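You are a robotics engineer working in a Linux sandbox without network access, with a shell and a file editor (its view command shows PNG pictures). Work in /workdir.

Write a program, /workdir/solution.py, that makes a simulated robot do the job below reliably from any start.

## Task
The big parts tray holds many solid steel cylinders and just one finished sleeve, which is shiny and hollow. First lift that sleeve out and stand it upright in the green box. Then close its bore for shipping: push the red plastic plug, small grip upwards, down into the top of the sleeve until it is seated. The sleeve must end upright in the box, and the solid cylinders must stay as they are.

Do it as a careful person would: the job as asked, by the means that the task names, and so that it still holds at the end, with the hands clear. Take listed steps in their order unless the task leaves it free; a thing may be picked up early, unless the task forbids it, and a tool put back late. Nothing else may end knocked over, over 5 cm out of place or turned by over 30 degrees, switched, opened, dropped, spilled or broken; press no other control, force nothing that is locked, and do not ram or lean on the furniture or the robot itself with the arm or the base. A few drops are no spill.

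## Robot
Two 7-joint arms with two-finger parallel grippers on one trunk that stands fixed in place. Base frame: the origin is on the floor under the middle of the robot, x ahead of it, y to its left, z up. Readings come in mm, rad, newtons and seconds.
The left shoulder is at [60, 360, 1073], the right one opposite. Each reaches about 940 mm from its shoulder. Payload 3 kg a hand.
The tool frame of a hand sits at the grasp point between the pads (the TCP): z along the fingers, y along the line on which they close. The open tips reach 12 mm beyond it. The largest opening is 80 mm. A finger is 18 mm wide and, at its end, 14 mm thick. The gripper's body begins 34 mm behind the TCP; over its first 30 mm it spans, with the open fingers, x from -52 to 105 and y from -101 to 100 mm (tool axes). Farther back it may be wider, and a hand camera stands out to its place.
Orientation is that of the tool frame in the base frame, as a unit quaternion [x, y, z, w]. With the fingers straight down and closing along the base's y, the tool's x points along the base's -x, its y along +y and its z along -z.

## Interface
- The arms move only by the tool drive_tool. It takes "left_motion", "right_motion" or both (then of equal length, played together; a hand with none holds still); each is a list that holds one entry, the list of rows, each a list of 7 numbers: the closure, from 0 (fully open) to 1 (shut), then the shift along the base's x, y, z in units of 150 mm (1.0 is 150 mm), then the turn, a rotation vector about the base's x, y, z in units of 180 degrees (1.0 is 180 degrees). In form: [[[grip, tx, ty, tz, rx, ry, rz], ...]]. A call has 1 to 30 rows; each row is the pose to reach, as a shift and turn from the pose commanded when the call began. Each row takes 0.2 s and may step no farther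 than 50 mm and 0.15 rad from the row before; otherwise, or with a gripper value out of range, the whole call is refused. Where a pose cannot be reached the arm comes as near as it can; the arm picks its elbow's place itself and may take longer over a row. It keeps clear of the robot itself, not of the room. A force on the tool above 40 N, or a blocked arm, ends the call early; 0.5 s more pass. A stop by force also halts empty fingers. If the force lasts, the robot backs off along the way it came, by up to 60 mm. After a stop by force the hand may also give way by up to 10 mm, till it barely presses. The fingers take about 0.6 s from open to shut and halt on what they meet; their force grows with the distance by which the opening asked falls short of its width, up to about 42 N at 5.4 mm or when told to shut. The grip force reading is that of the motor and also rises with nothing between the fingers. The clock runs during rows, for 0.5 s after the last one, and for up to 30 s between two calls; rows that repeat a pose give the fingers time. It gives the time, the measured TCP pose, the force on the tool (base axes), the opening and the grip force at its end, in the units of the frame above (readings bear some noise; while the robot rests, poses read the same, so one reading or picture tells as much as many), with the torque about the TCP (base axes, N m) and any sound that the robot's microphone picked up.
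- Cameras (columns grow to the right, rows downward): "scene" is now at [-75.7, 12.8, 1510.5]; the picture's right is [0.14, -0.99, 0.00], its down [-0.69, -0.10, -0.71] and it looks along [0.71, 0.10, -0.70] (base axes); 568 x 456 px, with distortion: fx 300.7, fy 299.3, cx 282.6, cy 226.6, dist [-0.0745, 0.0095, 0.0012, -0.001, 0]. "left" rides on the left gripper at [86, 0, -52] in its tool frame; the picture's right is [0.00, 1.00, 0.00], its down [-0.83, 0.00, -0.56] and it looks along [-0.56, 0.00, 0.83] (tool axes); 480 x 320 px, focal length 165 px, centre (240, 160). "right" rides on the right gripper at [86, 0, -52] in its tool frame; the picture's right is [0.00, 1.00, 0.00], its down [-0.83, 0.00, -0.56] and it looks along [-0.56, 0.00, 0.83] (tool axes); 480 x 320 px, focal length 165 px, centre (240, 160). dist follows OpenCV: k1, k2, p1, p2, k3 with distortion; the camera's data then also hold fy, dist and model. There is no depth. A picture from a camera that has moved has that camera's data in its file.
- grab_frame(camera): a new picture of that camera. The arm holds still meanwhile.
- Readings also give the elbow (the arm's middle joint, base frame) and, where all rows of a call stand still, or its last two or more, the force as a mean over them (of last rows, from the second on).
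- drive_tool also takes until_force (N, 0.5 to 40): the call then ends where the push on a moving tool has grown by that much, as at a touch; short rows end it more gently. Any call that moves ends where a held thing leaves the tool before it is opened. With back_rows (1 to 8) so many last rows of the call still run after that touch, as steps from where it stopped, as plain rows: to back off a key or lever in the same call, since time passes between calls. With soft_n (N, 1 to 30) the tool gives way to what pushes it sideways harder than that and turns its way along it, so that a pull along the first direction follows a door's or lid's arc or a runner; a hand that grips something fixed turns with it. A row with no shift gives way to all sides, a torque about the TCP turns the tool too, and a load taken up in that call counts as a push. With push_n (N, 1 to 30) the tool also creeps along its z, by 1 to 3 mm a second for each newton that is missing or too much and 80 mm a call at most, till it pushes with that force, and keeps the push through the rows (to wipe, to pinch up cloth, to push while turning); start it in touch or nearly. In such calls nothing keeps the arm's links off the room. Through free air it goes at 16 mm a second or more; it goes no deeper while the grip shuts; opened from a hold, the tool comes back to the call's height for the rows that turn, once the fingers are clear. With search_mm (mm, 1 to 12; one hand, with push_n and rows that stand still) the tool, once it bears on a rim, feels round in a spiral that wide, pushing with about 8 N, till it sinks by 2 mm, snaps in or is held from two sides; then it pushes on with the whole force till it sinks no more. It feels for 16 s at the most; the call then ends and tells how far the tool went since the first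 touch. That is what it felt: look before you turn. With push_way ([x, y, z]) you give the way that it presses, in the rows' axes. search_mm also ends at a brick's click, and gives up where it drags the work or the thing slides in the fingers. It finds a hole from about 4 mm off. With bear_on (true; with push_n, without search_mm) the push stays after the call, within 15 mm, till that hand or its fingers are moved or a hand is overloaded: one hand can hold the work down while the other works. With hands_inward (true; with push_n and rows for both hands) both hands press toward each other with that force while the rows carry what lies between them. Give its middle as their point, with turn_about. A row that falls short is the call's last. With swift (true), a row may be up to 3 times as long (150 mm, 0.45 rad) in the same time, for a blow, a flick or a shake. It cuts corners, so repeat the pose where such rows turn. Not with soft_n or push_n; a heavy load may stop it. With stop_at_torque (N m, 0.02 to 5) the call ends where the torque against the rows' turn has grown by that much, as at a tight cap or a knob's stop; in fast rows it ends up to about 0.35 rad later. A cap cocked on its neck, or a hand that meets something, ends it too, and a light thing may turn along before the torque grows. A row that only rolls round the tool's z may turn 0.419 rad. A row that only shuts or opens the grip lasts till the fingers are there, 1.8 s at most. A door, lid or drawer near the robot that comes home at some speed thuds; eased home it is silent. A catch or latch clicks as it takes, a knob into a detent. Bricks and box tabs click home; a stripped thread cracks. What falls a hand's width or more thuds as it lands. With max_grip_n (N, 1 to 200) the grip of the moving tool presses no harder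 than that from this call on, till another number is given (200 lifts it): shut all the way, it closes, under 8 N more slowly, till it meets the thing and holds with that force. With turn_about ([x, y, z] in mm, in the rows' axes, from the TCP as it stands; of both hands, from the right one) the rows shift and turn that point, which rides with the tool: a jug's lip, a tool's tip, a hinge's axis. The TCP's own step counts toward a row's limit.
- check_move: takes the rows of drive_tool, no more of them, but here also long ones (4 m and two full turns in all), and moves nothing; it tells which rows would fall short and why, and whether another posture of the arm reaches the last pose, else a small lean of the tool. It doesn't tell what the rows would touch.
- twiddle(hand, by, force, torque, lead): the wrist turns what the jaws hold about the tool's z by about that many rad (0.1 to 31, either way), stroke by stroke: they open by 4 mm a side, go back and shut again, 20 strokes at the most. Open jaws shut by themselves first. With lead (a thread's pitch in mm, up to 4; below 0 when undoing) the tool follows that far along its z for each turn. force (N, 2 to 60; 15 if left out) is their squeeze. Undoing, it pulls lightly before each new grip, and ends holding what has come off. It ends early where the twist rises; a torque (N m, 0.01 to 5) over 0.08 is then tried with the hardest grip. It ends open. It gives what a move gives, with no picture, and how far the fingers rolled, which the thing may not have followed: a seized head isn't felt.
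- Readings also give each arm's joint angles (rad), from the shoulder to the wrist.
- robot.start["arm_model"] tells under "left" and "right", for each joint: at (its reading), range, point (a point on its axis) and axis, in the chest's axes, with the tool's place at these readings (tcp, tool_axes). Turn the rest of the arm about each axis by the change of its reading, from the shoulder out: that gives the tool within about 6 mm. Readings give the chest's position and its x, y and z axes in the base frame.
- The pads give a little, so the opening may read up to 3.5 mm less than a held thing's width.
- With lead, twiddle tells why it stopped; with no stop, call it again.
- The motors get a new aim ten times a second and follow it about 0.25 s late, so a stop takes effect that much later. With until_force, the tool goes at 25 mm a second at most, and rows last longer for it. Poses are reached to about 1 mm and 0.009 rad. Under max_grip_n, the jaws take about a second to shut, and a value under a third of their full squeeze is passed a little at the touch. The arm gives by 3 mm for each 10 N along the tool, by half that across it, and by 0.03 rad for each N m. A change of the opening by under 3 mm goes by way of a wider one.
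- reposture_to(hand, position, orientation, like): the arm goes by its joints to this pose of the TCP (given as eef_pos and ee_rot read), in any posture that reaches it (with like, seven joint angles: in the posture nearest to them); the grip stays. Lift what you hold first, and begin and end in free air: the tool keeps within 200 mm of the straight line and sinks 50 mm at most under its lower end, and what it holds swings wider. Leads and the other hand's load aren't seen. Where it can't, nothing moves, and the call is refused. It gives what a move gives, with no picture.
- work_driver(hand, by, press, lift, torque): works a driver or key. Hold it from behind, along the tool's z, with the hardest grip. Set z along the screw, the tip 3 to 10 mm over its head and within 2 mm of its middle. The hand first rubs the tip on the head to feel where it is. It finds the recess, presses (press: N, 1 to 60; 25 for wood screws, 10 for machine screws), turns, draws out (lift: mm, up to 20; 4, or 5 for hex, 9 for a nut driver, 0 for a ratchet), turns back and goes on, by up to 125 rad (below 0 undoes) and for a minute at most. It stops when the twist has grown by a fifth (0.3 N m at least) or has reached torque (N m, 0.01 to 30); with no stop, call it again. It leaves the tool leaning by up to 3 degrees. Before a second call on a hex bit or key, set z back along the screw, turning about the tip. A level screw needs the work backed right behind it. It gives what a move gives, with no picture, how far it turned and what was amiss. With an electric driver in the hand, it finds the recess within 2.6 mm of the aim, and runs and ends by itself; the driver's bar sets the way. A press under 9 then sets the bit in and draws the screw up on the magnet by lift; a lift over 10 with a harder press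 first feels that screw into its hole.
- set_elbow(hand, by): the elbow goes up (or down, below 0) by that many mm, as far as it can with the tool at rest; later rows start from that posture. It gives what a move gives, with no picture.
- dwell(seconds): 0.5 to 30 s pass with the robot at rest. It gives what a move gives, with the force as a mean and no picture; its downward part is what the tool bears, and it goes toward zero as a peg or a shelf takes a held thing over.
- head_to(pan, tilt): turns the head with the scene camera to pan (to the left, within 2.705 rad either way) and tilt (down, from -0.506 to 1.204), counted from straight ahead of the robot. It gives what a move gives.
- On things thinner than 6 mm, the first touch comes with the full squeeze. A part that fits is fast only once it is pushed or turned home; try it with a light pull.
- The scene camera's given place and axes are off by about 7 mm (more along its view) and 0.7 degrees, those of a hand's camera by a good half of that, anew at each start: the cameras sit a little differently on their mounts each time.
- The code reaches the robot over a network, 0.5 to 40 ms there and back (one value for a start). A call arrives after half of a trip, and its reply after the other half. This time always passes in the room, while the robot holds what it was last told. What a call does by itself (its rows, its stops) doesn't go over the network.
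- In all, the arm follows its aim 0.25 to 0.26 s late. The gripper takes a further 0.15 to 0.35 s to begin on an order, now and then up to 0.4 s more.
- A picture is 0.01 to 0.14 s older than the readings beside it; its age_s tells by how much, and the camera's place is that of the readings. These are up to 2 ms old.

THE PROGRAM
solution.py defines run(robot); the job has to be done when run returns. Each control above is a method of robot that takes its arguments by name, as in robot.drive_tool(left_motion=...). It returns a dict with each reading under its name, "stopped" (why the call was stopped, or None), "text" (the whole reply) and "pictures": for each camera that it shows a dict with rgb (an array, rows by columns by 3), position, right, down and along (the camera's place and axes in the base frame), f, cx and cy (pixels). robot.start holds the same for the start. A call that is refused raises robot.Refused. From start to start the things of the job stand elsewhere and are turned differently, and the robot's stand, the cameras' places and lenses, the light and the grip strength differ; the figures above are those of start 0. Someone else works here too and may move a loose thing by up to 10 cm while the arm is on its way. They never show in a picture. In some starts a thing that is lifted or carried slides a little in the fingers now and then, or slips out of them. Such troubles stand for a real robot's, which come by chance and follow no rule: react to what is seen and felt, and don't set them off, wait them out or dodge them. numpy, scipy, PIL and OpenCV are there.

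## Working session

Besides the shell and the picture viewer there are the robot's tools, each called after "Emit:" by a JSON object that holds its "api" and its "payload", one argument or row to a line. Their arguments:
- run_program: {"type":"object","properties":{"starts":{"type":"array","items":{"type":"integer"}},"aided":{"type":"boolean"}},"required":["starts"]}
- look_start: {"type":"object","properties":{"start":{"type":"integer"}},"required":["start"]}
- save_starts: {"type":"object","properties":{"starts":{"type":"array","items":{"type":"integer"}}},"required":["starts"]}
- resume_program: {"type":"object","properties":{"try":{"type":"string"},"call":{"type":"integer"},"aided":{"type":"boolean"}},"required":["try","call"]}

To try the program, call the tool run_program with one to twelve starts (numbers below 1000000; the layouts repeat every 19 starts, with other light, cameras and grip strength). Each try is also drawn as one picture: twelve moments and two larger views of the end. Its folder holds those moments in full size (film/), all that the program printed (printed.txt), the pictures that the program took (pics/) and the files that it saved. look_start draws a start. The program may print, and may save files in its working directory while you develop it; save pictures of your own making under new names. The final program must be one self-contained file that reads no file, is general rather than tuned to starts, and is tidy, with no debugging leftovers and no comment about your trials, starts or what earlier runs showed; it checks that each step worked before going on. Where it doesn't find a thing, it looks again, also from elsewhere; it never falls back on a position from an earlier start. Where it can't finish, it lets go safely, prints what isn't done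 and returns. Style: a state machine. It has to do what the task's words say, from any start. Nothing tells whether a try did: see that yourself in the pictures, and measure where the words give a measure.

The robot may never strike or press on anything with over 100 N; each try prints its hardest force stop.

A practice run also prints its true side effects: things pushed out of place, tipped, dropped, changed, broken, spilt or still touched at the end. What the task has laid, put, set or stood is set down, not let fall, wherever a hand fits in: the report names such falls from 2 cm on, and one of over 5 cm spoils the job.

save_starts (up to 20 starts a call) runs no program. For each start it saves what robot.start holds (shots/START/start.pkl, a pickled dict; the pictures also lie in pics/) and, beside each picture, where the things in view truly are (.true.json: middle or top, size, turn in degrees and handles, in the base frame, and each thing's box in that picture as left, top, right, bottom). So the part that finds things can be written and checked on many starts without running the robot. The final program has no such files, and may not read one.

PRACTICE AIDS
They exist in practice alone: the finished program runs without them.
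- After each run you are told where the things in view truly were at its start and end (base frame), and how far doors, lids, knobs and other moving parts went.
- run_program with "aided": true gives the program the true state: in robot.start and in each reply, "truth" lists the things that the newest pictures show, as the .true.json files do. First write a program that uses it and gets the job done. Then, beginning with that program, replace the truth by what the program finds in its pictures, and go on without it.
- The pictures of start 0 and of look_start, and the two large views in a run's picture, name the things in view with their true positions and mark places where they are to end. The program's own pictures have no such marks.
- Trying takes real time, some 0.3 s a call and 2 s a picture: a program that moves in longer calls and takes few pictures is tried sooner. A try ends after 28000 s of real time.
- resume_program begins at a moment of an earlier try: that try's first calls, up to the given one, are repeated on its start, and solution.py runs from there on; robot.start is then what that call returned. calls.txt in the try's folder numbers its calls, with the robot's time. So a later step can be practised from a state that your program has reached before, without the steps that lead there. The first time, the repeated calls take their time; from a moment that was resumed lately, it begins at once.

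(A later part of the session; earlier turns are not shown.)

```bash
cd /workdir; cat src/c_arm.py
```

```text
# -------------------------------------------------------------------------------------------------------- arms

def tool_rotation(yaw, lean):
    """Fingers down, then leaned toward the heading `yaw`; the camera is on the side away from that heading."""
    return Rotation.from_euler("ZY", [yaw, -lean]) * FINGERS_DOWN


def hand_points(opening):
    """Points on the fingers, body, camera and wrist, in the tool's frame."""
    fingers = [[x, side * (opening / 2 + y), z] for side in (-1, 1) for x in (-9, 9)
               for y, z in ((0, 12), (14, 12), (15, 0), (19, -10), (26, -20), (33, -30))]
    body = [[x, y, -34 - 0.5 * max(abs(x) - 35, 0)] for x in range(-50, 51, 20) for y in range(-100, 101, 20)]
    camera = [[x, y, -40] for x in (70, 85, 100) for y in (-20, 0, 20)]
    wrist = [[-55 + abs(y) / 4, y, z] for y in range(-100, 101, 20) for z in range(-60, -261, -20)]
    return np.array(fingers + body + camera + wrist)


def hand_at(pos, angles, opening):
    return pos + tool_rotation(*angles).apply(hand_points(opening))


def pads_meet(body, width):
    """Whether the pads, and nothing else of the fingers, meet the body (in the tool's frame) at that width."""
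    reach = np.abs(body[:, 1]) * (np.abs(body[:, 0]) < 11)
    return (reach * (body[:, 2] < 7)).max() > width / 2 - 2 and (reach * (body[:, 2] < 13)).max() < width / 2 + 2


def righting_lean(held, body, opening, lean):
    """The lean, with the hand above the bench, that stands the held body up or else lays it down; and its worth."""
    leans = np.append(np.arange(-1.22, 0.75, 0.03), lean)
    ups = np.array([-np.sin(leans), 0 * leans, -np.cos(leans)])
    free = (hand_points(opening) @ ups).min(axis=0) > (body @ ups).min(axis=0) + 4
    tilts = np.arccos(np.clip(held.axis @ ups, -1, 1))
    for goal, worth in ((0.0, 20), (1.4, 12)):
        misses = np.where(free, np.abs(tilts - goal), np.pi)
        if misses.min() < 0.32 and goal < tilts[-1] - 0.4:
            return leans[misses.argmin()], worth - 40 * misses.min() ** 2
    return lean, 0


class Arm:
    """One arm, moved in straight lines to poses given as a place and the angles (yaw, lean)."""

    def __init__(self, robot, side):
        self.robot, self.side, self.reading = robot, side, robot.start
        self.shoulder = np.add(robot.start["chest position"], robot.start["arm_model"][side]["point"][0])
        across = self.rot.apply([0, 1, 0])
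        self.angles = np.array([np.arctan2(-across[0], across[1]), 0.0])
        self.width = 80.0
        self.mounts = []

    @property
    def pos(self):
        return np.array(self.reading[self.side + "_eef_pos"])

    @property
    def rot(self):
        return Rotation.from_quat(self.reading[self.side + "_ee_rot"])

    @property
    def opening(self):
        return self.reading[self.side + "_opening"]

    def holds(self, width):
        return self.width == 0 and width - 5 < self.opening < width + 1.5

    def bearing(self, point):
        return np.arctan2(point[1] - self.shoulder[1], point[0] - self.shoulder[0])

    def reaches(self, pos, angles):
        """Whether the wrist stays within the length of the arm."""
        fingers = tool_rotation(*angles).apply(UP)
        wrist = pos - 207 * fingers - self.shoulder
        along = wrist @ fingers
        return np.hypot(along, np.linalg.norm(wrist - along * fingers) - 88) < 700

    def can_follow(self, stops):
        """Whether the robot finds the whole way through these (place, angles) within reach."""
        knots = [np.append(pos, angles) for pos, angles in [(self.pos, self.angles), *stops]]
        way = np.vstack([np.linspace(a, b, 8)[1:] for a, b in zip(knots, knots[1:])])
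        rows = self.rows([(knot[:3], tool_rotation(*knot[3:])) for knot in way])
        return "every row is in reach" in self.robot.check_move(**{self.side + "_motion": [rows]})["text"]

    def yaws(self, pos):
        """Headings over the range that the wrist can roll through at that place."""
        return self.bearing(pos) + (0.78 if self.side == "right" else -0.78) + np.linspace(-2.7, 2.7, 13)

    def nearest_yaw(self, yaw, pos):
        """The same heading within that range, or the nearest one."""
        low, middle, high = self.yaws(pos)[::6]
        return np.clip(middle + (yaw - middle + np.pi) % (2 * np.pi) - np.pi, low, high)

    def rows(self, poses):
        return [[1 - self.width / 80, *(pos - self.pos) / 150, *(rot * self.rot.inv()).as_rotvec() / np.pi]
                for pos, rot in poses]

    def drive(self, rows, **options):
        self.reading = self.robot.drive_tool(**{self.side + "_motion": [rows]}, **options)
        return not self.reading["stopped"]

    def move(self, pos=None, angles=None, step=35.0, **options):
        """Returns False if something stopped the move."""
        pos = self.pos if pos is None else np.asarray(pos, float)
        angles = self.angles if angles is None else np.asarray(angles, float)
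        for _ in range(8):
            slack = (self.rot * tool_rotation(*self.angles).inv()).as_rotvec()
            turn = np.abs(angles - self.angles).sum() + np.linalg.norm(slack)
            count = int(1 + max(np.linalg.norm(pos - self.pos) / step, turn / 0.12))
            shares = np.arange(1, min(count, 22) + 1) / count
            way = [self.angles + (angles - self.angles) * k for k in shares]
            poses = [(self.pos + (pos - self.pos) * k, Rotation.from_rotvec(slack * (1 - k)) * tool_rotation(*a))
                     for k, a in zip(shares, way)]
            if not self.drive(self.rows(poses + poses[-1:]), **options):
                self.angles = min([self.angles] + way, key=lambda a: (tool_rotation(*a) * self.rot.inv()).magnitude())
                return False
            self.angles = way[-1]
            if shares[-1] == 1:
                return True
        return False

    def place(self, pos, angles=None, within=1.2, **options):
        """Move, and take out what is left of the error. Returns False if the pose was not reached."""
        for _ in range(4):
            if not self.move(pos, angles, **options):
                return False
            if np.linalg.norm(self.pos - pos) < within:
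                break
        return np.linalg.norm(self.pos - pos) < within + 3

    def rise(self, z, **options):
        return self.pos[2] > z - 5 or self.move([*self.pos[:2], z], **options)

    def lower(self, pos, force):
        """Go gently to that place. Returns True if the hand met something on the way."""
        return not self.move(pos, step=3.0, until_force=force)

    def press(self, force, **options):
        return self.drive([[1 - self.width / 80, 0, 0, 0, 0, 0, 0]] * 7, push_n=force, push_way=[0, 0, -1], **options)

    def ease_off(self):
        """Take back the give of the arm, so that it no longer presses down."""
        give = 0.3 * max(self.reading[self.side + "_wrist_force"][2], 0.0)
        self.drive([[1 - self.width / 80, 0, 0, give / 150, 0, 0, 0]] * 3)

    def set_fingers(self, width):
        self.width = width
        self.drive([[1 - width / 80, 0, 0, 0, 0, 0, 0]] * 5)

    def look(self, picture=None):
        view = View(picture or self.robot.grab_frame(camera=self.side)["pictures"][self.side])
        if self.width > 0 and len(self.mounts) < 7:
            quality, error = measure_mount(view, self.pos, self.rot, self.opening)
            if quality > 0.5:
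                self.mounts.append(error)
        if self.mounts:
            view.remount(np.median(self.mounts, axis=0))
        view.hide_hand(self.pos, self.rot, self.opening)
        return view

    def look_at(self, point, offset, lean=None):
        """Bring the point to that offset in the tool's frame and take a picture."""
        if abs(self.reading[self.side + "_joint angles"][4]) > 2.2:
            self.unwind()
        options = [(yaw, tilt) for tilt in (np.arange(0, 0.5, 0.08) if lean is None else [lean])
                   for yaw in (0.0, self.bearing(point))]
        poses = [(point - tool_rotation(*angles).apply(offset), angles) for angles in options]
        self.move(*next((pose for pose in poses if self.reaches(*pose)), poses[-1]), step=25.0)
        return self.look()

    def unwind(self):
        """Bring a wrist that has flipped over back to the posture of the start."""
        self.move([*self.pos[:2], LOOKOUT_Z], step=25.0)
        self.reading = self.robot.reposture_to(
            hand=self.side, position=[*self.pos[:2], LOOKOUT_Z + 40], orientation=list(FINGERS_DOWN.as_quat()),
            like=self.robot.start[self.side + "_joint angles"])
        self.angles = np.zeros(2)

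    def park(self):
        if apart(self.pos, PARK[self.side]) > 20:
            self.rise(CARRY_Z + 40)
            self.width = 80.0
            self.move(PARK[self.side], (0, 0))
```

```bash
cd /workdir; sed -n 1,330p src/d_job.py
```

```text
# ----------------------------------------------------------------------------------------------------- the job

def sleeve_holds(sleeve):
    """Where it can be held: distance from its foot, turn of the hand from square across it, and width there."""
    if abs(sleeve.axis[2]) > 0.9:
        return [(29 + 13 * sleeve.axis[2], turn, SLEEVE_WIDTH) for turn in np.arange(0, 6.2, 0.4)]
    across = [(along, turn, SLEEVE_WIDTH) for along in (45, 29, 15) for turn in (0, np.pi)]
    return across + [(29, turn, SLEEVE_HEIGHT) for turn in (-np.pi / 2, np.pi / 2)]


def plug_holds(plug):
    places = ((34, GRIP_WIDTH), (38, GRIP_WIDTH), (20, FLANGE_WIDTH), (2, SHAFT_WIDTH))
    if abs(plug.axis[2]) > 0.9:
        return [(along, turn, width) for along, width in places for turn in np.arange(0, 6.2, 0.4)]
    across = [(along, turn, width) for along, width in places for turn in (0, np.pi)]
    return across + [(18, turn, PLUG_HEIGHT + 3) for turn in (-np.pi / 2, np.pi / 2)]


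class Job:
    """The state machine: each state is a method that returns the next state."""

    VISITS = 30

    def __init__(self, robot):
        self.robot = robot
        self.arms = [Arm(robot, side) for side in ("right", "left")]
        self.bench, self.first_views = Bench(), {}
        self.box = self.sleeve = self.plug = None
        self.held = self.picked_from = None
        self.leads, self.ruled_out, self.failed_grasps, self.failed_spots = [], [], [], []
        self.sleeve_placed = self.plug_pressed = self.plug_seated = False

    def run(self):
        state, visits = self.start, Counter()
        while state:
            visits[state.__name__] += 1
            note("STATE", state.__name__)
            if visits[state.__name__] > self.VISITS and state != self.finish:
                print("Stopping: the step", state.__name__, "keeps failing.")
                state = self.finish
            try:
                state = state()
            except self.robot.Refused as refusal:
                print("Stopping: a move was refused:", refusal)
                state = None if state == self.finish else self.finish

    # Looking

    def use_arm(self, *places):
        """Take the arm that is nearest to all of the places, and park the other."""
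        self.arm = min(self.arms, key=lambda arm: max(apart(arm.shoulder, place) for place in places))
        for arm in self.arms:
            if arm is not self.arm:
                arm.park()
        return self.arm

    def overview(self):
        return View(self.robot.grab_frame(camera="scene")["pictures"]["scene"])

    def view_from(self, lookout):
        arm = self.use_arm(PARK[lookout[0]])
        arm.rise(CARRY_Z)
        arm.width = 80.0
        return arm.look_at(np.append(lookout[1:], BENCH_Z), (0, 0, LOOKOUT_Z - BENCH_Z))

    def views(self):
        """Pictures of the bench from one place after another."""
        yield self.overview()
        yield from map(self.view_from, LOOKOUTS + MORE_LOOKOUTS)

    def floor_at(self, place):
        return BOX_FLOOR_Z if outside_box(place, self.box) < 0 else BENCH_Z

    def worth_a_look(self, place):
        reach = min(apart(arm.shoulder, place) for arm in self.arms)
        return reach < 900 and all(apart(place, other) > 25 for other in [*self.ruled_out, *self.bench.blanks])

    def see_box(self, view):
        box = find_box(view)
        if box is not None:
            self.box = box
        return box is not None

    def see_sleeve(self, view, near):
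        """Update the sleeve's pose if the picture shows it, standing or lying, round that place."""
        odds, sleeve = max(find_standing_sleeve(view, near, 115),
                           find_lying_sleeve(view, near, 100, self.floor_at(near)), key=lambda found: found[0])
        seen = odds > 0 and all(apart(middle_of(sleeve), blank) > 25 for blank in self.bench.blanks)
        if seen:
            self.sleeve = sleeve
        return seen

    def see_rim(self, view):
        self.see_box(view)
        rim = find_rim_in_box(view, self.box)
        if rim is not None:
            self.sleeve = Pose(rim - SLEEVE_HEIGHT * UP, UP)
        return rim is not None

    def see_plug(self, view, within):
        """Update the plug's pose if the picture shows it near the place where it was."""
        plugs = [plug for plug in find_plugs(view, self.floor_at(self.plug.foot))
                 if apart(plug.foot, self.plug.foot) < within]
        if plugs:
            self.plug = plugs[0]
        note("plug", plugs)
        return bool(plugs)

    # Planning

    def clearance(self, points):
        """Least distance to the solid cylinders, the box's walls, the other part and the ends of the work area."""
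        posts = [(*blank, 18.0, TOPS_Z + 2) for blank in self.bench.blanks]
        if self.sleeve_placed:
            posts.append((*self.sleeve.foot[:2], 18.0, self.sleeve.foot[2] + SLEEVE_HEIGHT))
        elif self.plug:
            posts.append((*self.plug.foot[:2], 18.0, BENCH_Z + PLUG_HEIGHT))
        posts = np.reshape(posts, (-1, 1, 4))
        gaps = np.maximum(apart(points, posts) - posts[..., 2], points[:, 2] - posts[..., 3])
        outside, over = outside_box(points, self.box), points[:, 2] - BENCH_Z - BOX_SIZE[2]
        walls = max(np.maximum(outside, over).min(), np.maximum(-outside - BOX_WALL, over).min())
        return min(gaps.min(initial=walls), WORK_Y - np.abs(points[:, 1]).max())

    def doubt(self, pos, angles):
        """A penalty for each grasp of the same kind that has failed."""
        return sum(10 for p, a in self.failed_grasps if apart(p, pos) < 12 and np.allclose(a, angles, atol=0.2))

    def angles_for_box(self):
        """The hand's present lean, with a heading that lets it reach into the box."""
        arm, goal = self.arm, np.append(self.box[:2], TOPS_Z - 16)
        return 0.0 if arm.reaches(goal, (0.0, arm.angles[1])) else arm.bearing(goal), arm.angles[1]

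    def plan_upright_grasp(self, pos, width):
        """Angles and opening with which the hand clears its neighbours there and also reaches the box; or None."""
        arm, goal = self.arm, np.append(self.box[:2], pos[2])
        options = []
        for *angles, slack in product(np.linspace(-1.5, 1.5, 13), np.arange(0, 0.4, 0.07), (9, 21)):
            if arm.reaches(pos, angles) and arm.reaches(goal, (arm.bearing(goal), angles[1])):
                room = self.clearance(hand_at(pos, angles, width + slack))
                merit = min(room, 12) + slack - 2 * abs(angles[0]) - 25 * angles[1] - self.doubt(pos, angles)
                if room > 1:
                    options.append((merit + 3 * min(room, 4), angles, width + slack))
        return max(options)[1:] if options else None

    def grasps(self, pose, parts, holds):
        """Ways to take the thing, best first: roomy, deep, and fit to bring it nearer to upright."""
        arm, options = self.arm, []
        for along, turn, width in holds:
            hold = pose.foot + along * pose.axis
            square = np.arctan2(-pose.axis[1], -pose.axis[0]) + turn
            yaw = arm.nearest_yaw(square, hold)
            askew = np.linalg.norm(heading(yaw) - heading(square))
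            for lean, shallow in product(np.arange(-0.72, 0.6, 0.18), (-2, 1, 4, 7, 13, 19)):
                rot, angles = tool_rotation(square, lean), (yaw, lean)
                pos = hold - shallow * rot.apply(UP)
                held = Pose(rot.inv().apply(pose.foot - pos), rot.inv().apply(pose.axis))
                body = np.vstack(parts(held))
                if askew > 0.4 or not pads_meet(body, width) or not arm.reaches(pos, angles):
                    continue
                end_lean, worth = righting_lean(held, body, width + 16, lean)
                worth -= 0.6 * shallow + 8 * askew + 5 * abs(lean - 0.2) + self.doubt(pos, angles)
                for slack in (8, 20):
                    opening = min(width + slack + 20 * askew, 80.0)
                    hand = hand_at(pos, angles, opening)
                    room = self.clearance(hand)
                    if hand[:, 2].min() > self.floor_at(hold) + 1:
                        options.append((worth + min(room, 6) + 2 * min(room, 2) + slack / 5,
                                        Grasp(pos, angles, opening, room, width, held, end_lean)))
        return [grasp for _, grasp in sorted(options, key=lambda option: -option[0])]

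    def plan_drag(self, body, grasps):
        """A short, free way along the bench that gives the most room to grip the body; or None."""
        hands = [hand_at(grasp.pos, grasp.angles, grasp.opening) for grasp in grasps if abs(grasp.angles[1]) < 0.1]
        options, now = [], min(self.clearance(body), 0)
        for length, bearing in product((12, 24, 36), np.arange(0, 6.2, 0.26)):
            way = length * heading(bearing)
            if hands and all(self.clearance(body + share * way) > now - 1 for share in (0.4, 0.7, 1)):
                room = max(self.clearance(hand + way) for hand in hands)
                options.append((min(room, 6) - length / 20, length, bearing))
        return max(options)[1] * heading(max(options)[2]) if options else None

    def set_down_poses(self, grasp, parts):
        """Hand poses, handiest first, that stand the thing on a clear spot or else lay it well in the open."""
        arm, lean = self.arm, grasp.end_lean
        stands = abs(tool_rotation(0, lean).apply(grasp.held.axis)[2]) > 0.9
        spots = self.bench.level_spots()
        costs = (apart(spots, grasp.pos) + 2 * np.maximum(apart(spots, arm.shoulder) - 660, 0)
                 + 600 * self.bench.plan.at(self.bench.void(200), spots))
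        tried = list(self.failed_spots)
        for spot in spots[np.argsort(costs)]:
            if outside_box(spot, self.box) < 0 or any(apart(spot, other) < 45 for other in tried):
                continue
            if self.clearance(np.array([[*spot, BENCH_Z]])) < (50 if stands else 85):
                continue
            tried.append(spot)

            def awkwardness(yaw):
                outward = tool_rotation(yaw, lean).apply(grasp.held.axis) @ heading(arm.bearing(spot))
                return abs(yaw - grasp.angles[0]) + (0 if stands else 8 * max(outward, -0.3))

            poses = []
            for yaw in sorted((yaw for yaw in arm.yaws(spot) if abs(yaw - grasp.angles[0]) < 3), key=awkwardness):
                rot = tool_rotation(yaw, lean)
                lowest = rot.apply(np.vstack(parts(grasp.held)))[:, 2].min()
                pos = np.append(spot - rot.apply(grasp.held.foot + 15 * grasp.held.axis)[:2], BENCH_Z - lowest)
                hand = hand_at(pos, (yaw, lean), grasp.width + 16)
                if arm.reaches(pos, (yaw, lean)) and self.clearance(hand) > 10 and abs(hand[:, 1]).max() < WORK_Y - 100:
                    poses.append((pos, (yaw, lean)))
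            yield from poses[:6:2]

    def plan_shift(self, grasps, parts):
        """A grasp, and a hand pose at which to set the thing down, that the arm can go through; or None."""
        tried = []
        for grasp in grasps:
            if len(tried) == 6 or any(np.allclose(grasp.angles, angles, atol=0.3) for angles in tried):
                continue
            tried.append(grasp.angles)
            over = np.append(grasp.pos[:2], CARRY_Z)
            if not self.arm.can_follow([(over, grasp.angles), (grasp.pos, grasp.angles)]):
                continue
            for pos, angles in islice(self.set_down_poses(grasp, parts), 15):
                above = np.append(pos[:2], CARRY_Z)
                if self.arm.can_follow([(over, grasp.angles), (above, (angles[0], grasp.angles[1])), (pos, angles)]):
                    return grasp, pos, angles
        return None

    def travel_height(self, grasp, parts, pos, angles):
        """Just above the bench if the straight way to that pose is clear; else above all that stands there."""
        points = np.vstack([hand_points(grasp.width), *parts(grasp.held)])
        start, turned = np.append(grasp.pos[:2], grasp.angles), np.array([*pos[:2], angles[0], grasp.angles[1]])
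        way = np.vstack([np.linspace(start, turned, 25), np.linspace(turned, np.append(pos[:2], angles), 8)])
        swept = np.vstack([tool_rotation(*knot[2:]).apply(points) + [*knot[:2], 0] for knot in way])
        z = BENCH_Z + 20 - swept[:, 2].min()
        borne = self.bench.plan.at(self.bench.void(60), way).max() < 0.1
        return z if borne and self.clearance(swept + z * UP) > 12 else CARRY_Z

    # Handling

    def carry(self, goal, width, angles):
        """Take the held thing there, if need be by a detour that keeps it well over the bench. False if it was lost."""
        arm, void = self.arm, self.bench.void(170)

        def cost(via, lean):
            legs = ((arm.pos[:2], via), (via, goal[:2]))
            risks = [self.bench.plan.at(void, np.linspace(*leg, 30)).mean() for leg in legs]
            return sum(apart(*leg) * (1 + 25 * risk) for leg, risk in zip(legs, risks)) + 600 * (lean - arm.angles[1])

        straight = ((arm.pos[:2] + goal[:2]) / 2, arm.angles[1])
        detours = [(via, lean) for via in Plan(straight[0], 250, 25).xy.reshape(-1, 2)
                   for lean in arm.angles[1] + np.array([0, 0.12, 0.24])
                   if goal[2] == CARRY_Z and arm.reaches(np.append(via, CARRY_Z), (arm.bearing(via), lean))]
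        via, lean = min(detours + [straight], key=lambda stop: cost(*stop))
        if arm.holds(width) and cost(via, lean) < 0.85 * cost(*straight):
            yaw = arm.bearing(via) if lean > arm.angles[1] else (arm.angles[0] + angles[0]) / 2
            arm.move(np.append(via, CARRY_Z), (yaw, lean), step=25.0)
        if arm.holds(width):
            arm.move(goal, angles, step=25.0)
        return arm.holds(width)

    def close_on(self, pos, angles, width):
        """Shut the fingers if the hand has come down far enough. Returns whether they hold the thing."""
        arm, opening = self.arm, self.arm.width
        if np.linalg.norm(arm.pos - pos) < 8:
            arm.set_fingers(0.0)
        if arm.holds(width):
            self.picked_from, self.ruled_out, self.failed_grasps = (arm.pos, arm.angles), [], []
            return True
        self.failed_grasps.append((pos, angles))
        self.let_go(opening)
        return False

    def let_go(self, width):
        self.arm.set_fingers(width)
        self.picked_from = None
        self.arm.rise(CARRY_Z, step=20.0)

    def put_back(self):
        """Set the held thing down where it was taken from."""
        arm, (pos, angles) = self.arm, self.picked_from
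        arm.rise(CARRY_Z, step=15.0)
        arm.move([*arm.pos[:2], CARRY_Z], (arm.angles[0], angles[1]), step=15.0)
        arm.place([*pos[:2], CARRY_Z], angles, within=2.0, step=25.0)
        arm.lower(pos - 6 * UP, 3)
        self.let_go(min(arm.opening + 18, 80.0))

    def shift(self, pose, parts, holds):
        """Move the thing to a better pose with either arm. Returns where to look for it then; None if neither can."""
        body = np.vstack(parts(pose))
        for arm in sorted(self.arms, key=lambda arm: apart(arm.shoulder, pose.foot)):
            self.use_arm(arm.shoulder)
            grasps = self.grasps(pose, parts, holds)
            plan = self.plan_shift([grasp for grasp in grasps if grasp.room > 0 and not self.doubt(*grasp[:2])], parts)
            if plan:
                return self.pick_and_set_down(parts, *plan)
            way = self.plan_drag(body, grasps)
            if way is not None:
                return self.drag(body[body[:, 2] > body[:, 2].max() - 1].mean(axis=0), way)
        return None

    def drag(self, top, way):
        """Draw a thing along the bench with the shut fingertips on its top. Returns where it should be then."""
        arm, pos = self.arm, top + 12 * UP
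        yaw = max(arm.yaws(pos)[3:10], key=lambda yaw: self.clearance(hand_at(pos, (yaw, 0), 0)))
        lean = next((lean for lean in (0.0, 0.15) if arm.reaches(pos, (yaw, lean))), 0.3)
        note("drag", top, way, yaw, lean)
        arm.width = 0.0
        arm.move(np.append(pos[:2], CARRY_Z), (yaw, lean))
        arm.place(pos + 35 * UP, step=20.0)
        if arm.lower(pos - 6 * UP, 2) and arm.pos[2] < pos[2] + 8:
            arm.move(arm.pos + way, step=3.0, push_n=3, push_way=[0, 0, -1])
        self.failed_grasps = []
        self.let_go(0.0)
        return top + way

    def pick_and_set_down(self, parts, grasp, pos, angles):
        """Take the thing and set it down at that pose of the hand. Returns where it was last."""
        arm, z = self.arm, self.travel_height(grasp, parts, pos, angles)
        note("shift", grasp.pos, np.degrees(grasp.angles), grasp.opening, grasp.width, "to", pos, np.degrees(angles), z)
        arm.width = grasp.opening
        arm.move(np.append(grasp.pos[:2], CARRY_Z), grasp.angles)
        arm.place(grasp.pos + 60 * UP, within=1.5, step=20.0)
        arm.lower(grasp.pos, 4)
        if not self.close_on(grasp.pos, grasp.angles, grasp.width):
            return grasp.pos
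        arm.rise(z, step=15.0)
        above = np.append(pos[:2], z)
        if self.carry(above, grasp.width, (angles[0], grasp.angles[1])) and arm.place(above, angles, within=3.0):
            touched = arm.lower(pos - 14 * UP, 4)
            note("touchdown", touched, arm.pos - pos)
```

```bash
cd /workdir; sed -n 330,640p src/d_job.py
```

```text
            note("touchdown", touched, arm.pos - pos)
            if touched and arm.holds(grasp.width) and arm.pos[2] < pos[2] + 12:
                released = arm.pos + arm.rot.apply(grasp.held.foot + 15 * grasp.held.axis)
                arm.set_fingers(min(grasp.width + 16, 80.0))
                arm.move(arm.pos - 15 * arm.rot.apply(UP), step=8.0)
                self.let_go(arm.width)
                return released
        if arm.holds(grasp.width):
            self.failed_spots.append(pos)
            self.put_back()
        else:
            self.let_go(50.0)
        return arm.pos

    def seat_plug(self):
        """Push the held plug home, and let it go."""
        self.plug_pressed = self.arm.press(12) and self.arm.holds(GRIP_WIDTH)
        self.arm.ease_off()
        self.let_go(20.0)

    def sleeve_lost(self, near):
        self.let_go(50.0)
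        self.sleeve_placed, self.leads = False, [near]
        return self.approach_sleeve

    def plug_lost(self):
        self.plug = Pose(np.append(self.arm.pos[:2], BENCH_Z), UP)
        self.let_go(40.0)
        return self.check_plug if outside_box(self.plug.foot, self.box) < 0 else self.approach_plug

    # States

    def start(self):
        for arm in self.arms:
            self.bench.add(arm.look(self.robot.start["pictures"][arm.side]))
        self.arms[1].park()
        return self.search_box

    def search_box(self):
        if any(self.see_box(view) for view in self.views()):
            return self.search_sleeve
        print("The green box was not found.")
        return self.finish

    def search_sleeve(self):
        """Survey the bench for a standing sleeve, and for anything that was not there at the first survey."""
        plan = self.bench.plan
        bores, changes = Pool(plan, 0), Pool(plan, 0)
        for count, lookout in enumerate(LOOKOUTS + MORE_LOOKOUTS, 1):
            view = self.view_from(lookout)
            self.bench.add(view)
            if lookout is LOOKOUTS[1]:
                self.see_box(view)
                self.plug = next(iter(find_plugs(view)), None)
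            bores.add(view, np.clip(bore_score(view, plan) / 10, -0.1, 1))
            changes.add(view, change_score(view, self.first_views.setdefault(lookout, view), plan))
            score = np.maximum(bores.mean, changes.mean - 0.1)
            self.leads = [place for place in plan.peaks(score, 0.12, 50) if self.worth_a_look(place)]
            note("survey", count, plan.at(score, np.reshape(self.leads, (-1, 2))), np.array(self.leads).tolist())
            if self.leads and count >= len(LOOKOUTS):
                return self.approach_sleeve
        print("The sleeve was not found.")
        return self.finish

    def approach_sleeve(self):
        """Look at the next lead from close above, until the sleeve is where the hand has gone to."""
        if not self.leads:
            return self.search_sleeve
        lead = place = self.leads.pop(0)
        arm = self.use_arm(place, self.box)
        if apart(arm.shoulder, place) > 850:
            arm = self.use_arm(place)
        arm.width = 56.0
        for offset in np.roll([(45, 0, 85), (70, 20, 100)], len(self.failed_grasps), axis=0):
            for _ in range(3):
                view = arm.look_at(np.append(place[:2], TOPS_Z), offset)
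                self.see_box(view)
                if not self.see_sleeve(view, place):
                    break
                if apart(middle_of(self.sleeve), place) < 15:
                    return self.grasp_sleeve if self.sleeve.axis[2] > 0.9 else self.shift_sleeve
                place = middle_of(self.sleeve)
        self.ruled_out.append(lead)
        return self.approach_sleeve

    def grasp_sleeve(self):
        arm, top = self.arm, self.sleeve.foot + SLEEVE_HEIGHT * UP
        pos = top - 18 * UP
        plan = self.plan_upright_grasp(pos, SLEEVE_WIDTH)
        if plan is None:
            return self.shift_sleeve
        angles, arm.width = plan
        self.leads = [top]
        arm.place(top + 25 * UP, angles, within=2.0, step=20.0)
        view = arm.look()
        odds, sleeve = find_standing_sleeve(view, top, 9)
        if odds < -3:
            self.failed_grasps.append((pos, angles))
            arm.rise(CARRY_Z)
            return self.approach_sleeve
        if not crown_is_up(view, sleeve):
            self.sleeve = Pose(top, -UP)
            arm.rise(CARRY_Z)
            return self.shift_sleeve
        arm.lower(pos, 5)
        if not self.close_on(pos, angles, SLEEVE_WIDTH):
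            return self.approach_sleeve
        arm.rise(CARRY_Z, step=15.0)
        return self.carry_sleeve if arm.holds(SLEEVE_WIDTH) else self.sleeve_lost(arm.pos)

    def shift_sleeve(self):
        """Stand the sleeve on a handy spot; if it is upside down or too cramped for that, first lay it in the open."""
        place = self.shift(self.sleeve, sleeve_parts, sleeve_holds(self.sleeve))
        if place is None:
            print("The sleeve is out of reach.")
            return self.finish
        self.leads = [place]
        return self.approach_sleeve

    def carry_sleeve(self):
        arm = self.arm
        goal = np.append(self.box[:2], CARRY_Z)
        if not self.carry(goal, SLEEVE_WIDTH, self.angles_for_box()):
            return self.sleeve_lost(arm.pos)
        if self.see_box(arm.look()) or self.see_box(self.overview()):
            return self.set_sleeve_down if apart(self.box, goal) < 8 else self.carry_sleeve
        self.put_back()
        return self.search_box

    def set_sleeve_down(self):
        arm, middle = self.arm, self.box[:2]
        touched = arm.lower(np.append(middle, TOPS_Z - 26), 5)
        if not arm.holds(SLEEVE_WIDTH):
            return self.sleeve_lost(middle)
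        if not touched or arm.pos[2] > TOPS_Z + 15:
            arm.rise(CARRY_Z, step=15.0)
            return self.carry_sleeve
        self.sleeve = Pose(np.append(middle, BOX_FLOOR_Z), UP)
        self.let_go(50.0)
        return self.check_sleeve

    def check_sleeve(self):
        """See that the sleeve stands in the box, and measure where its bore is."""
        for offset in ((55, 0, 75), (20, 0, 80), (45, 0, 110)):
            if self.see_rim(self.arm.look_at(self.sleeve.foot + SLEEVE_HEIGHT * UP, offset)):
                known, self.sleeve_placed = self.sleeve_placed, True
                return self.approach_plug if known else self.search_plug
        return self.sleeve_lost(self.sleeve.foot)

    def search_plug(self):
        for arm in self.arms:
            arm.park()
        for view in self.views():
            for plug in find_plugs(view):
                if self.worth_a_look(plug.foot):
                    self.plug = plug
                    self.use_arm(plug.foot, self.box).width = 50.0
                    return self.check_sleeve
        print("The plug was not found.")
        return self.finish

    def approach_plug(self):
        """Look from close above, until the plug is where the hand has gone to."""
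        lead = self.plug.foot
        arm = self.use_arm(lead, self.box)
        arm.width = 40.0
        for offset in np.roll([(50, 0, 110), (-5, -30, 90), (95, 20, 110)], len(self.failed_grasps), axis=0):
            for _ in range(3):
                aim = self.plug.foot
                view = arm.look_at(np.append(aim[:2], BENCH_Z + PLUG_HEIGHT), offset)
                self.see_box(view)
                if not self.see_plug(view, 160):
                    break
                if outside_box(self.plug.foot, self.box) < 0:
                    self.see_rim(view)
                if apart(self.plug.foot, aim) < 25 and self.floor_at(self.plug.foot) == self.floor_at(aim):
                    return self.grasp_plug if self.plug.axis[2] > 0.9 else self.shift_plug
        self.ruled_out.append(lead)
        return self.search_plug

    def grasp_plug(self):
        arm, aim = self.arm, self.plug.foot
        plan = self.plan_upright_grasp(aim + PLUG_HEIGHT * UP, GRIP_WIDTH)
        if plan is None:
            return self.shift_plug
        angles, arm.width = plan
        pos = aim + (PLUG_HEIGHT + 0.5 + 9 * np.sin(angles[1])) * UP
        arm.move(pos + 35 * UP, angles, step=20.0)
        if all(apart(pos, before) > 5 for before, _ in self.failed_grasps) and not plug_is_at(arm.look(), self.plug):
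            self.failed_grasps.append((pos, angles))
            arm.rise(CARRY_Z)
            return self.approach_plug
        if not arm.lower(pos + 2 * UP, 4):
            arm.place(pos)
        if not self.close_on(pos, angles, GRIP_WIDTH):
            return self.approach_plug
        self.held = Pose(arm.rot.inv().apply(aim - arm.pos) * [1, 0, 1], arm.rot.inv().apply(UP))
        arm.rise(CARRY_Z, step=15.0)
        return self.carry_plug if arm.holds(GRIP_WIDTH) else self.plug_lost()

    def shift_plug(self):
        """Stand the plug on a handy spot; if it is too cramped for that, first lay it in the open."""
        place = self.shift(self.plug, plug_parts, plug_holds(self.plug))
        if place is None:
            print("The plug is out of reach.")
            return self.finish
        self.plug = Pose(place, UP)
        return self.approach_plug

    def carry_plug(self):
        """Bring the plug beside the box, and check there how it is held and that the bore has stayed in its place."""
        arm, top = self.arm, self.sleeve.foot + SLEEVE_HEIGHT * UP
        way = np.linspace(np.append(top[:2], CARRY_Z), np.append(arm.pos[:2], CARRY_Z), 30)
        beside = next((place for place in way if outside_box(place, self.box) > 35), way[-1])
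        if not self.carry(beside, GRIP_WIDTH, self.angles_for_box()):
            return self.plug_lost()
        view = arm.look()
        held, rim = find_held_plug(view, arm.pos, arm.rot, self.held), find_rim_in_box(view, self.box)
        note("beside", held, rim is not None and rim - top)
        if held is None or rim is None or apart(rim, top) > 6:
            return self.aim_plug
        self.held = held
        return self.insert_plug

    def aim_plug(self):
        """Measure the bore and the held plug anew, in one picture from close by."""
        arm = self.arm
        for offset in ((55, 0, 75), (30, 0, 110)):
            view = arm.look_at(self.sleeve.foot + SLEEVE_HEIGHT * UP, offset, arm.angles[1])
            if not arm.holds(GRIP_WIDTH):
                return self.plug_lost()
            aim = self.sleeve.foot
            if self.see_rim(view):
                held = find_held_plug(view, arm.pos, arm.rot, self.held)
                note("held", self.held, held)
                if held is None:
                    self.put_back()
                    return self.approach_plug
                self.held = held
                return self.insert_plug if apart(self.sleeve.foot, aim) < 10 else self.aim_plug
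        self.put_back()
        return self.check_sleeve

    def insert_plug(self):
        arm, top = self.arm, self.sleeve.foot + SLEEVE_HEIGHT * UP

        def depth():
            return top[2] - (arm.pos + arm.rot.apply(self.held.foot))[2]

        mouth = top - tool_rotation(*arm.angles).apply(self.held.foot)
        arm.place(mouth + 9 * UP, within=1.2, step=20.0)
        touched = arm.holds(GRIP_WIDTH) and arm.lower(mouth - (PLUG_SHAFT + 8) * UP, 4)
        note("touch", touched, depth())
        if touched and arm.holds(GRIP_WIDTH) and depth() < 6:
            arm.press(10, search_mm=5)
            note("searched", depth(), arm.reading["text"])
        if not arm.holds(GRIP_WIDTH):
            return self.plug_lost()
        if touched and 6 < depth() < PLUG_SHAFT + 5:
            self.seat_plug()
            return self.check_plug
        arm.rise(CARRY_Z, step=10.0)
        return self.aim_plug

    def check_plug(self):
        """Measure from two directions whether the plug stands in the sleeve, and how high."""
        top = self.sleeve.foot + SLEEVE_HEIGHT * UP
        self.arm.width = 50.0
        foot = find_plug_in_sleeve([self.arm.look_at(top, offset) for offset in ((-10, 0, 65), (55, 0, 75))], top)
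        note("final", foot)
        pressed, self.plug_pressed = self.plug_pressed, False
        if foot is None or not -PLUG_SHAFT - 3.5 < foot[2] - top[2] < 2:
            return self.check_sleeve
        self.plug = Pose(foot, UP)
        self.plug_seated = pressed and foot[2] - top[2] < -PLUG_SHAFT + 3.5
        return self.finish if self.plug_seated else self.press_plug_home

    def press_plug_home(self):
        """Take the plug by its grip where it stands in the sleeve, and push it down."""
        arm, pos = self.arm, self.plug.foot + PLUG_HEIGHT * UP
        arm.width = 28.0
        arm.place(pos + 30 * UP, step=15.0)
        arm.lower(pos, 4)
        if self.close_on(pos, arm.angles, GRIP_WIDTH):
            self.seat_plug()
        return self.check_plug

    def finish(self):
        if self.picked_from:
            self.put_back()
        for arm in self.arms:
            arm.park()
        if not self.sleeve_placed:
            print("Not done: the sleeve does not stand in the green box.")
        if not self.plug_seated:
            print("Not done: the plug is not seated in the sleeve.")


def run(robot):
    Job(robot).run()
```

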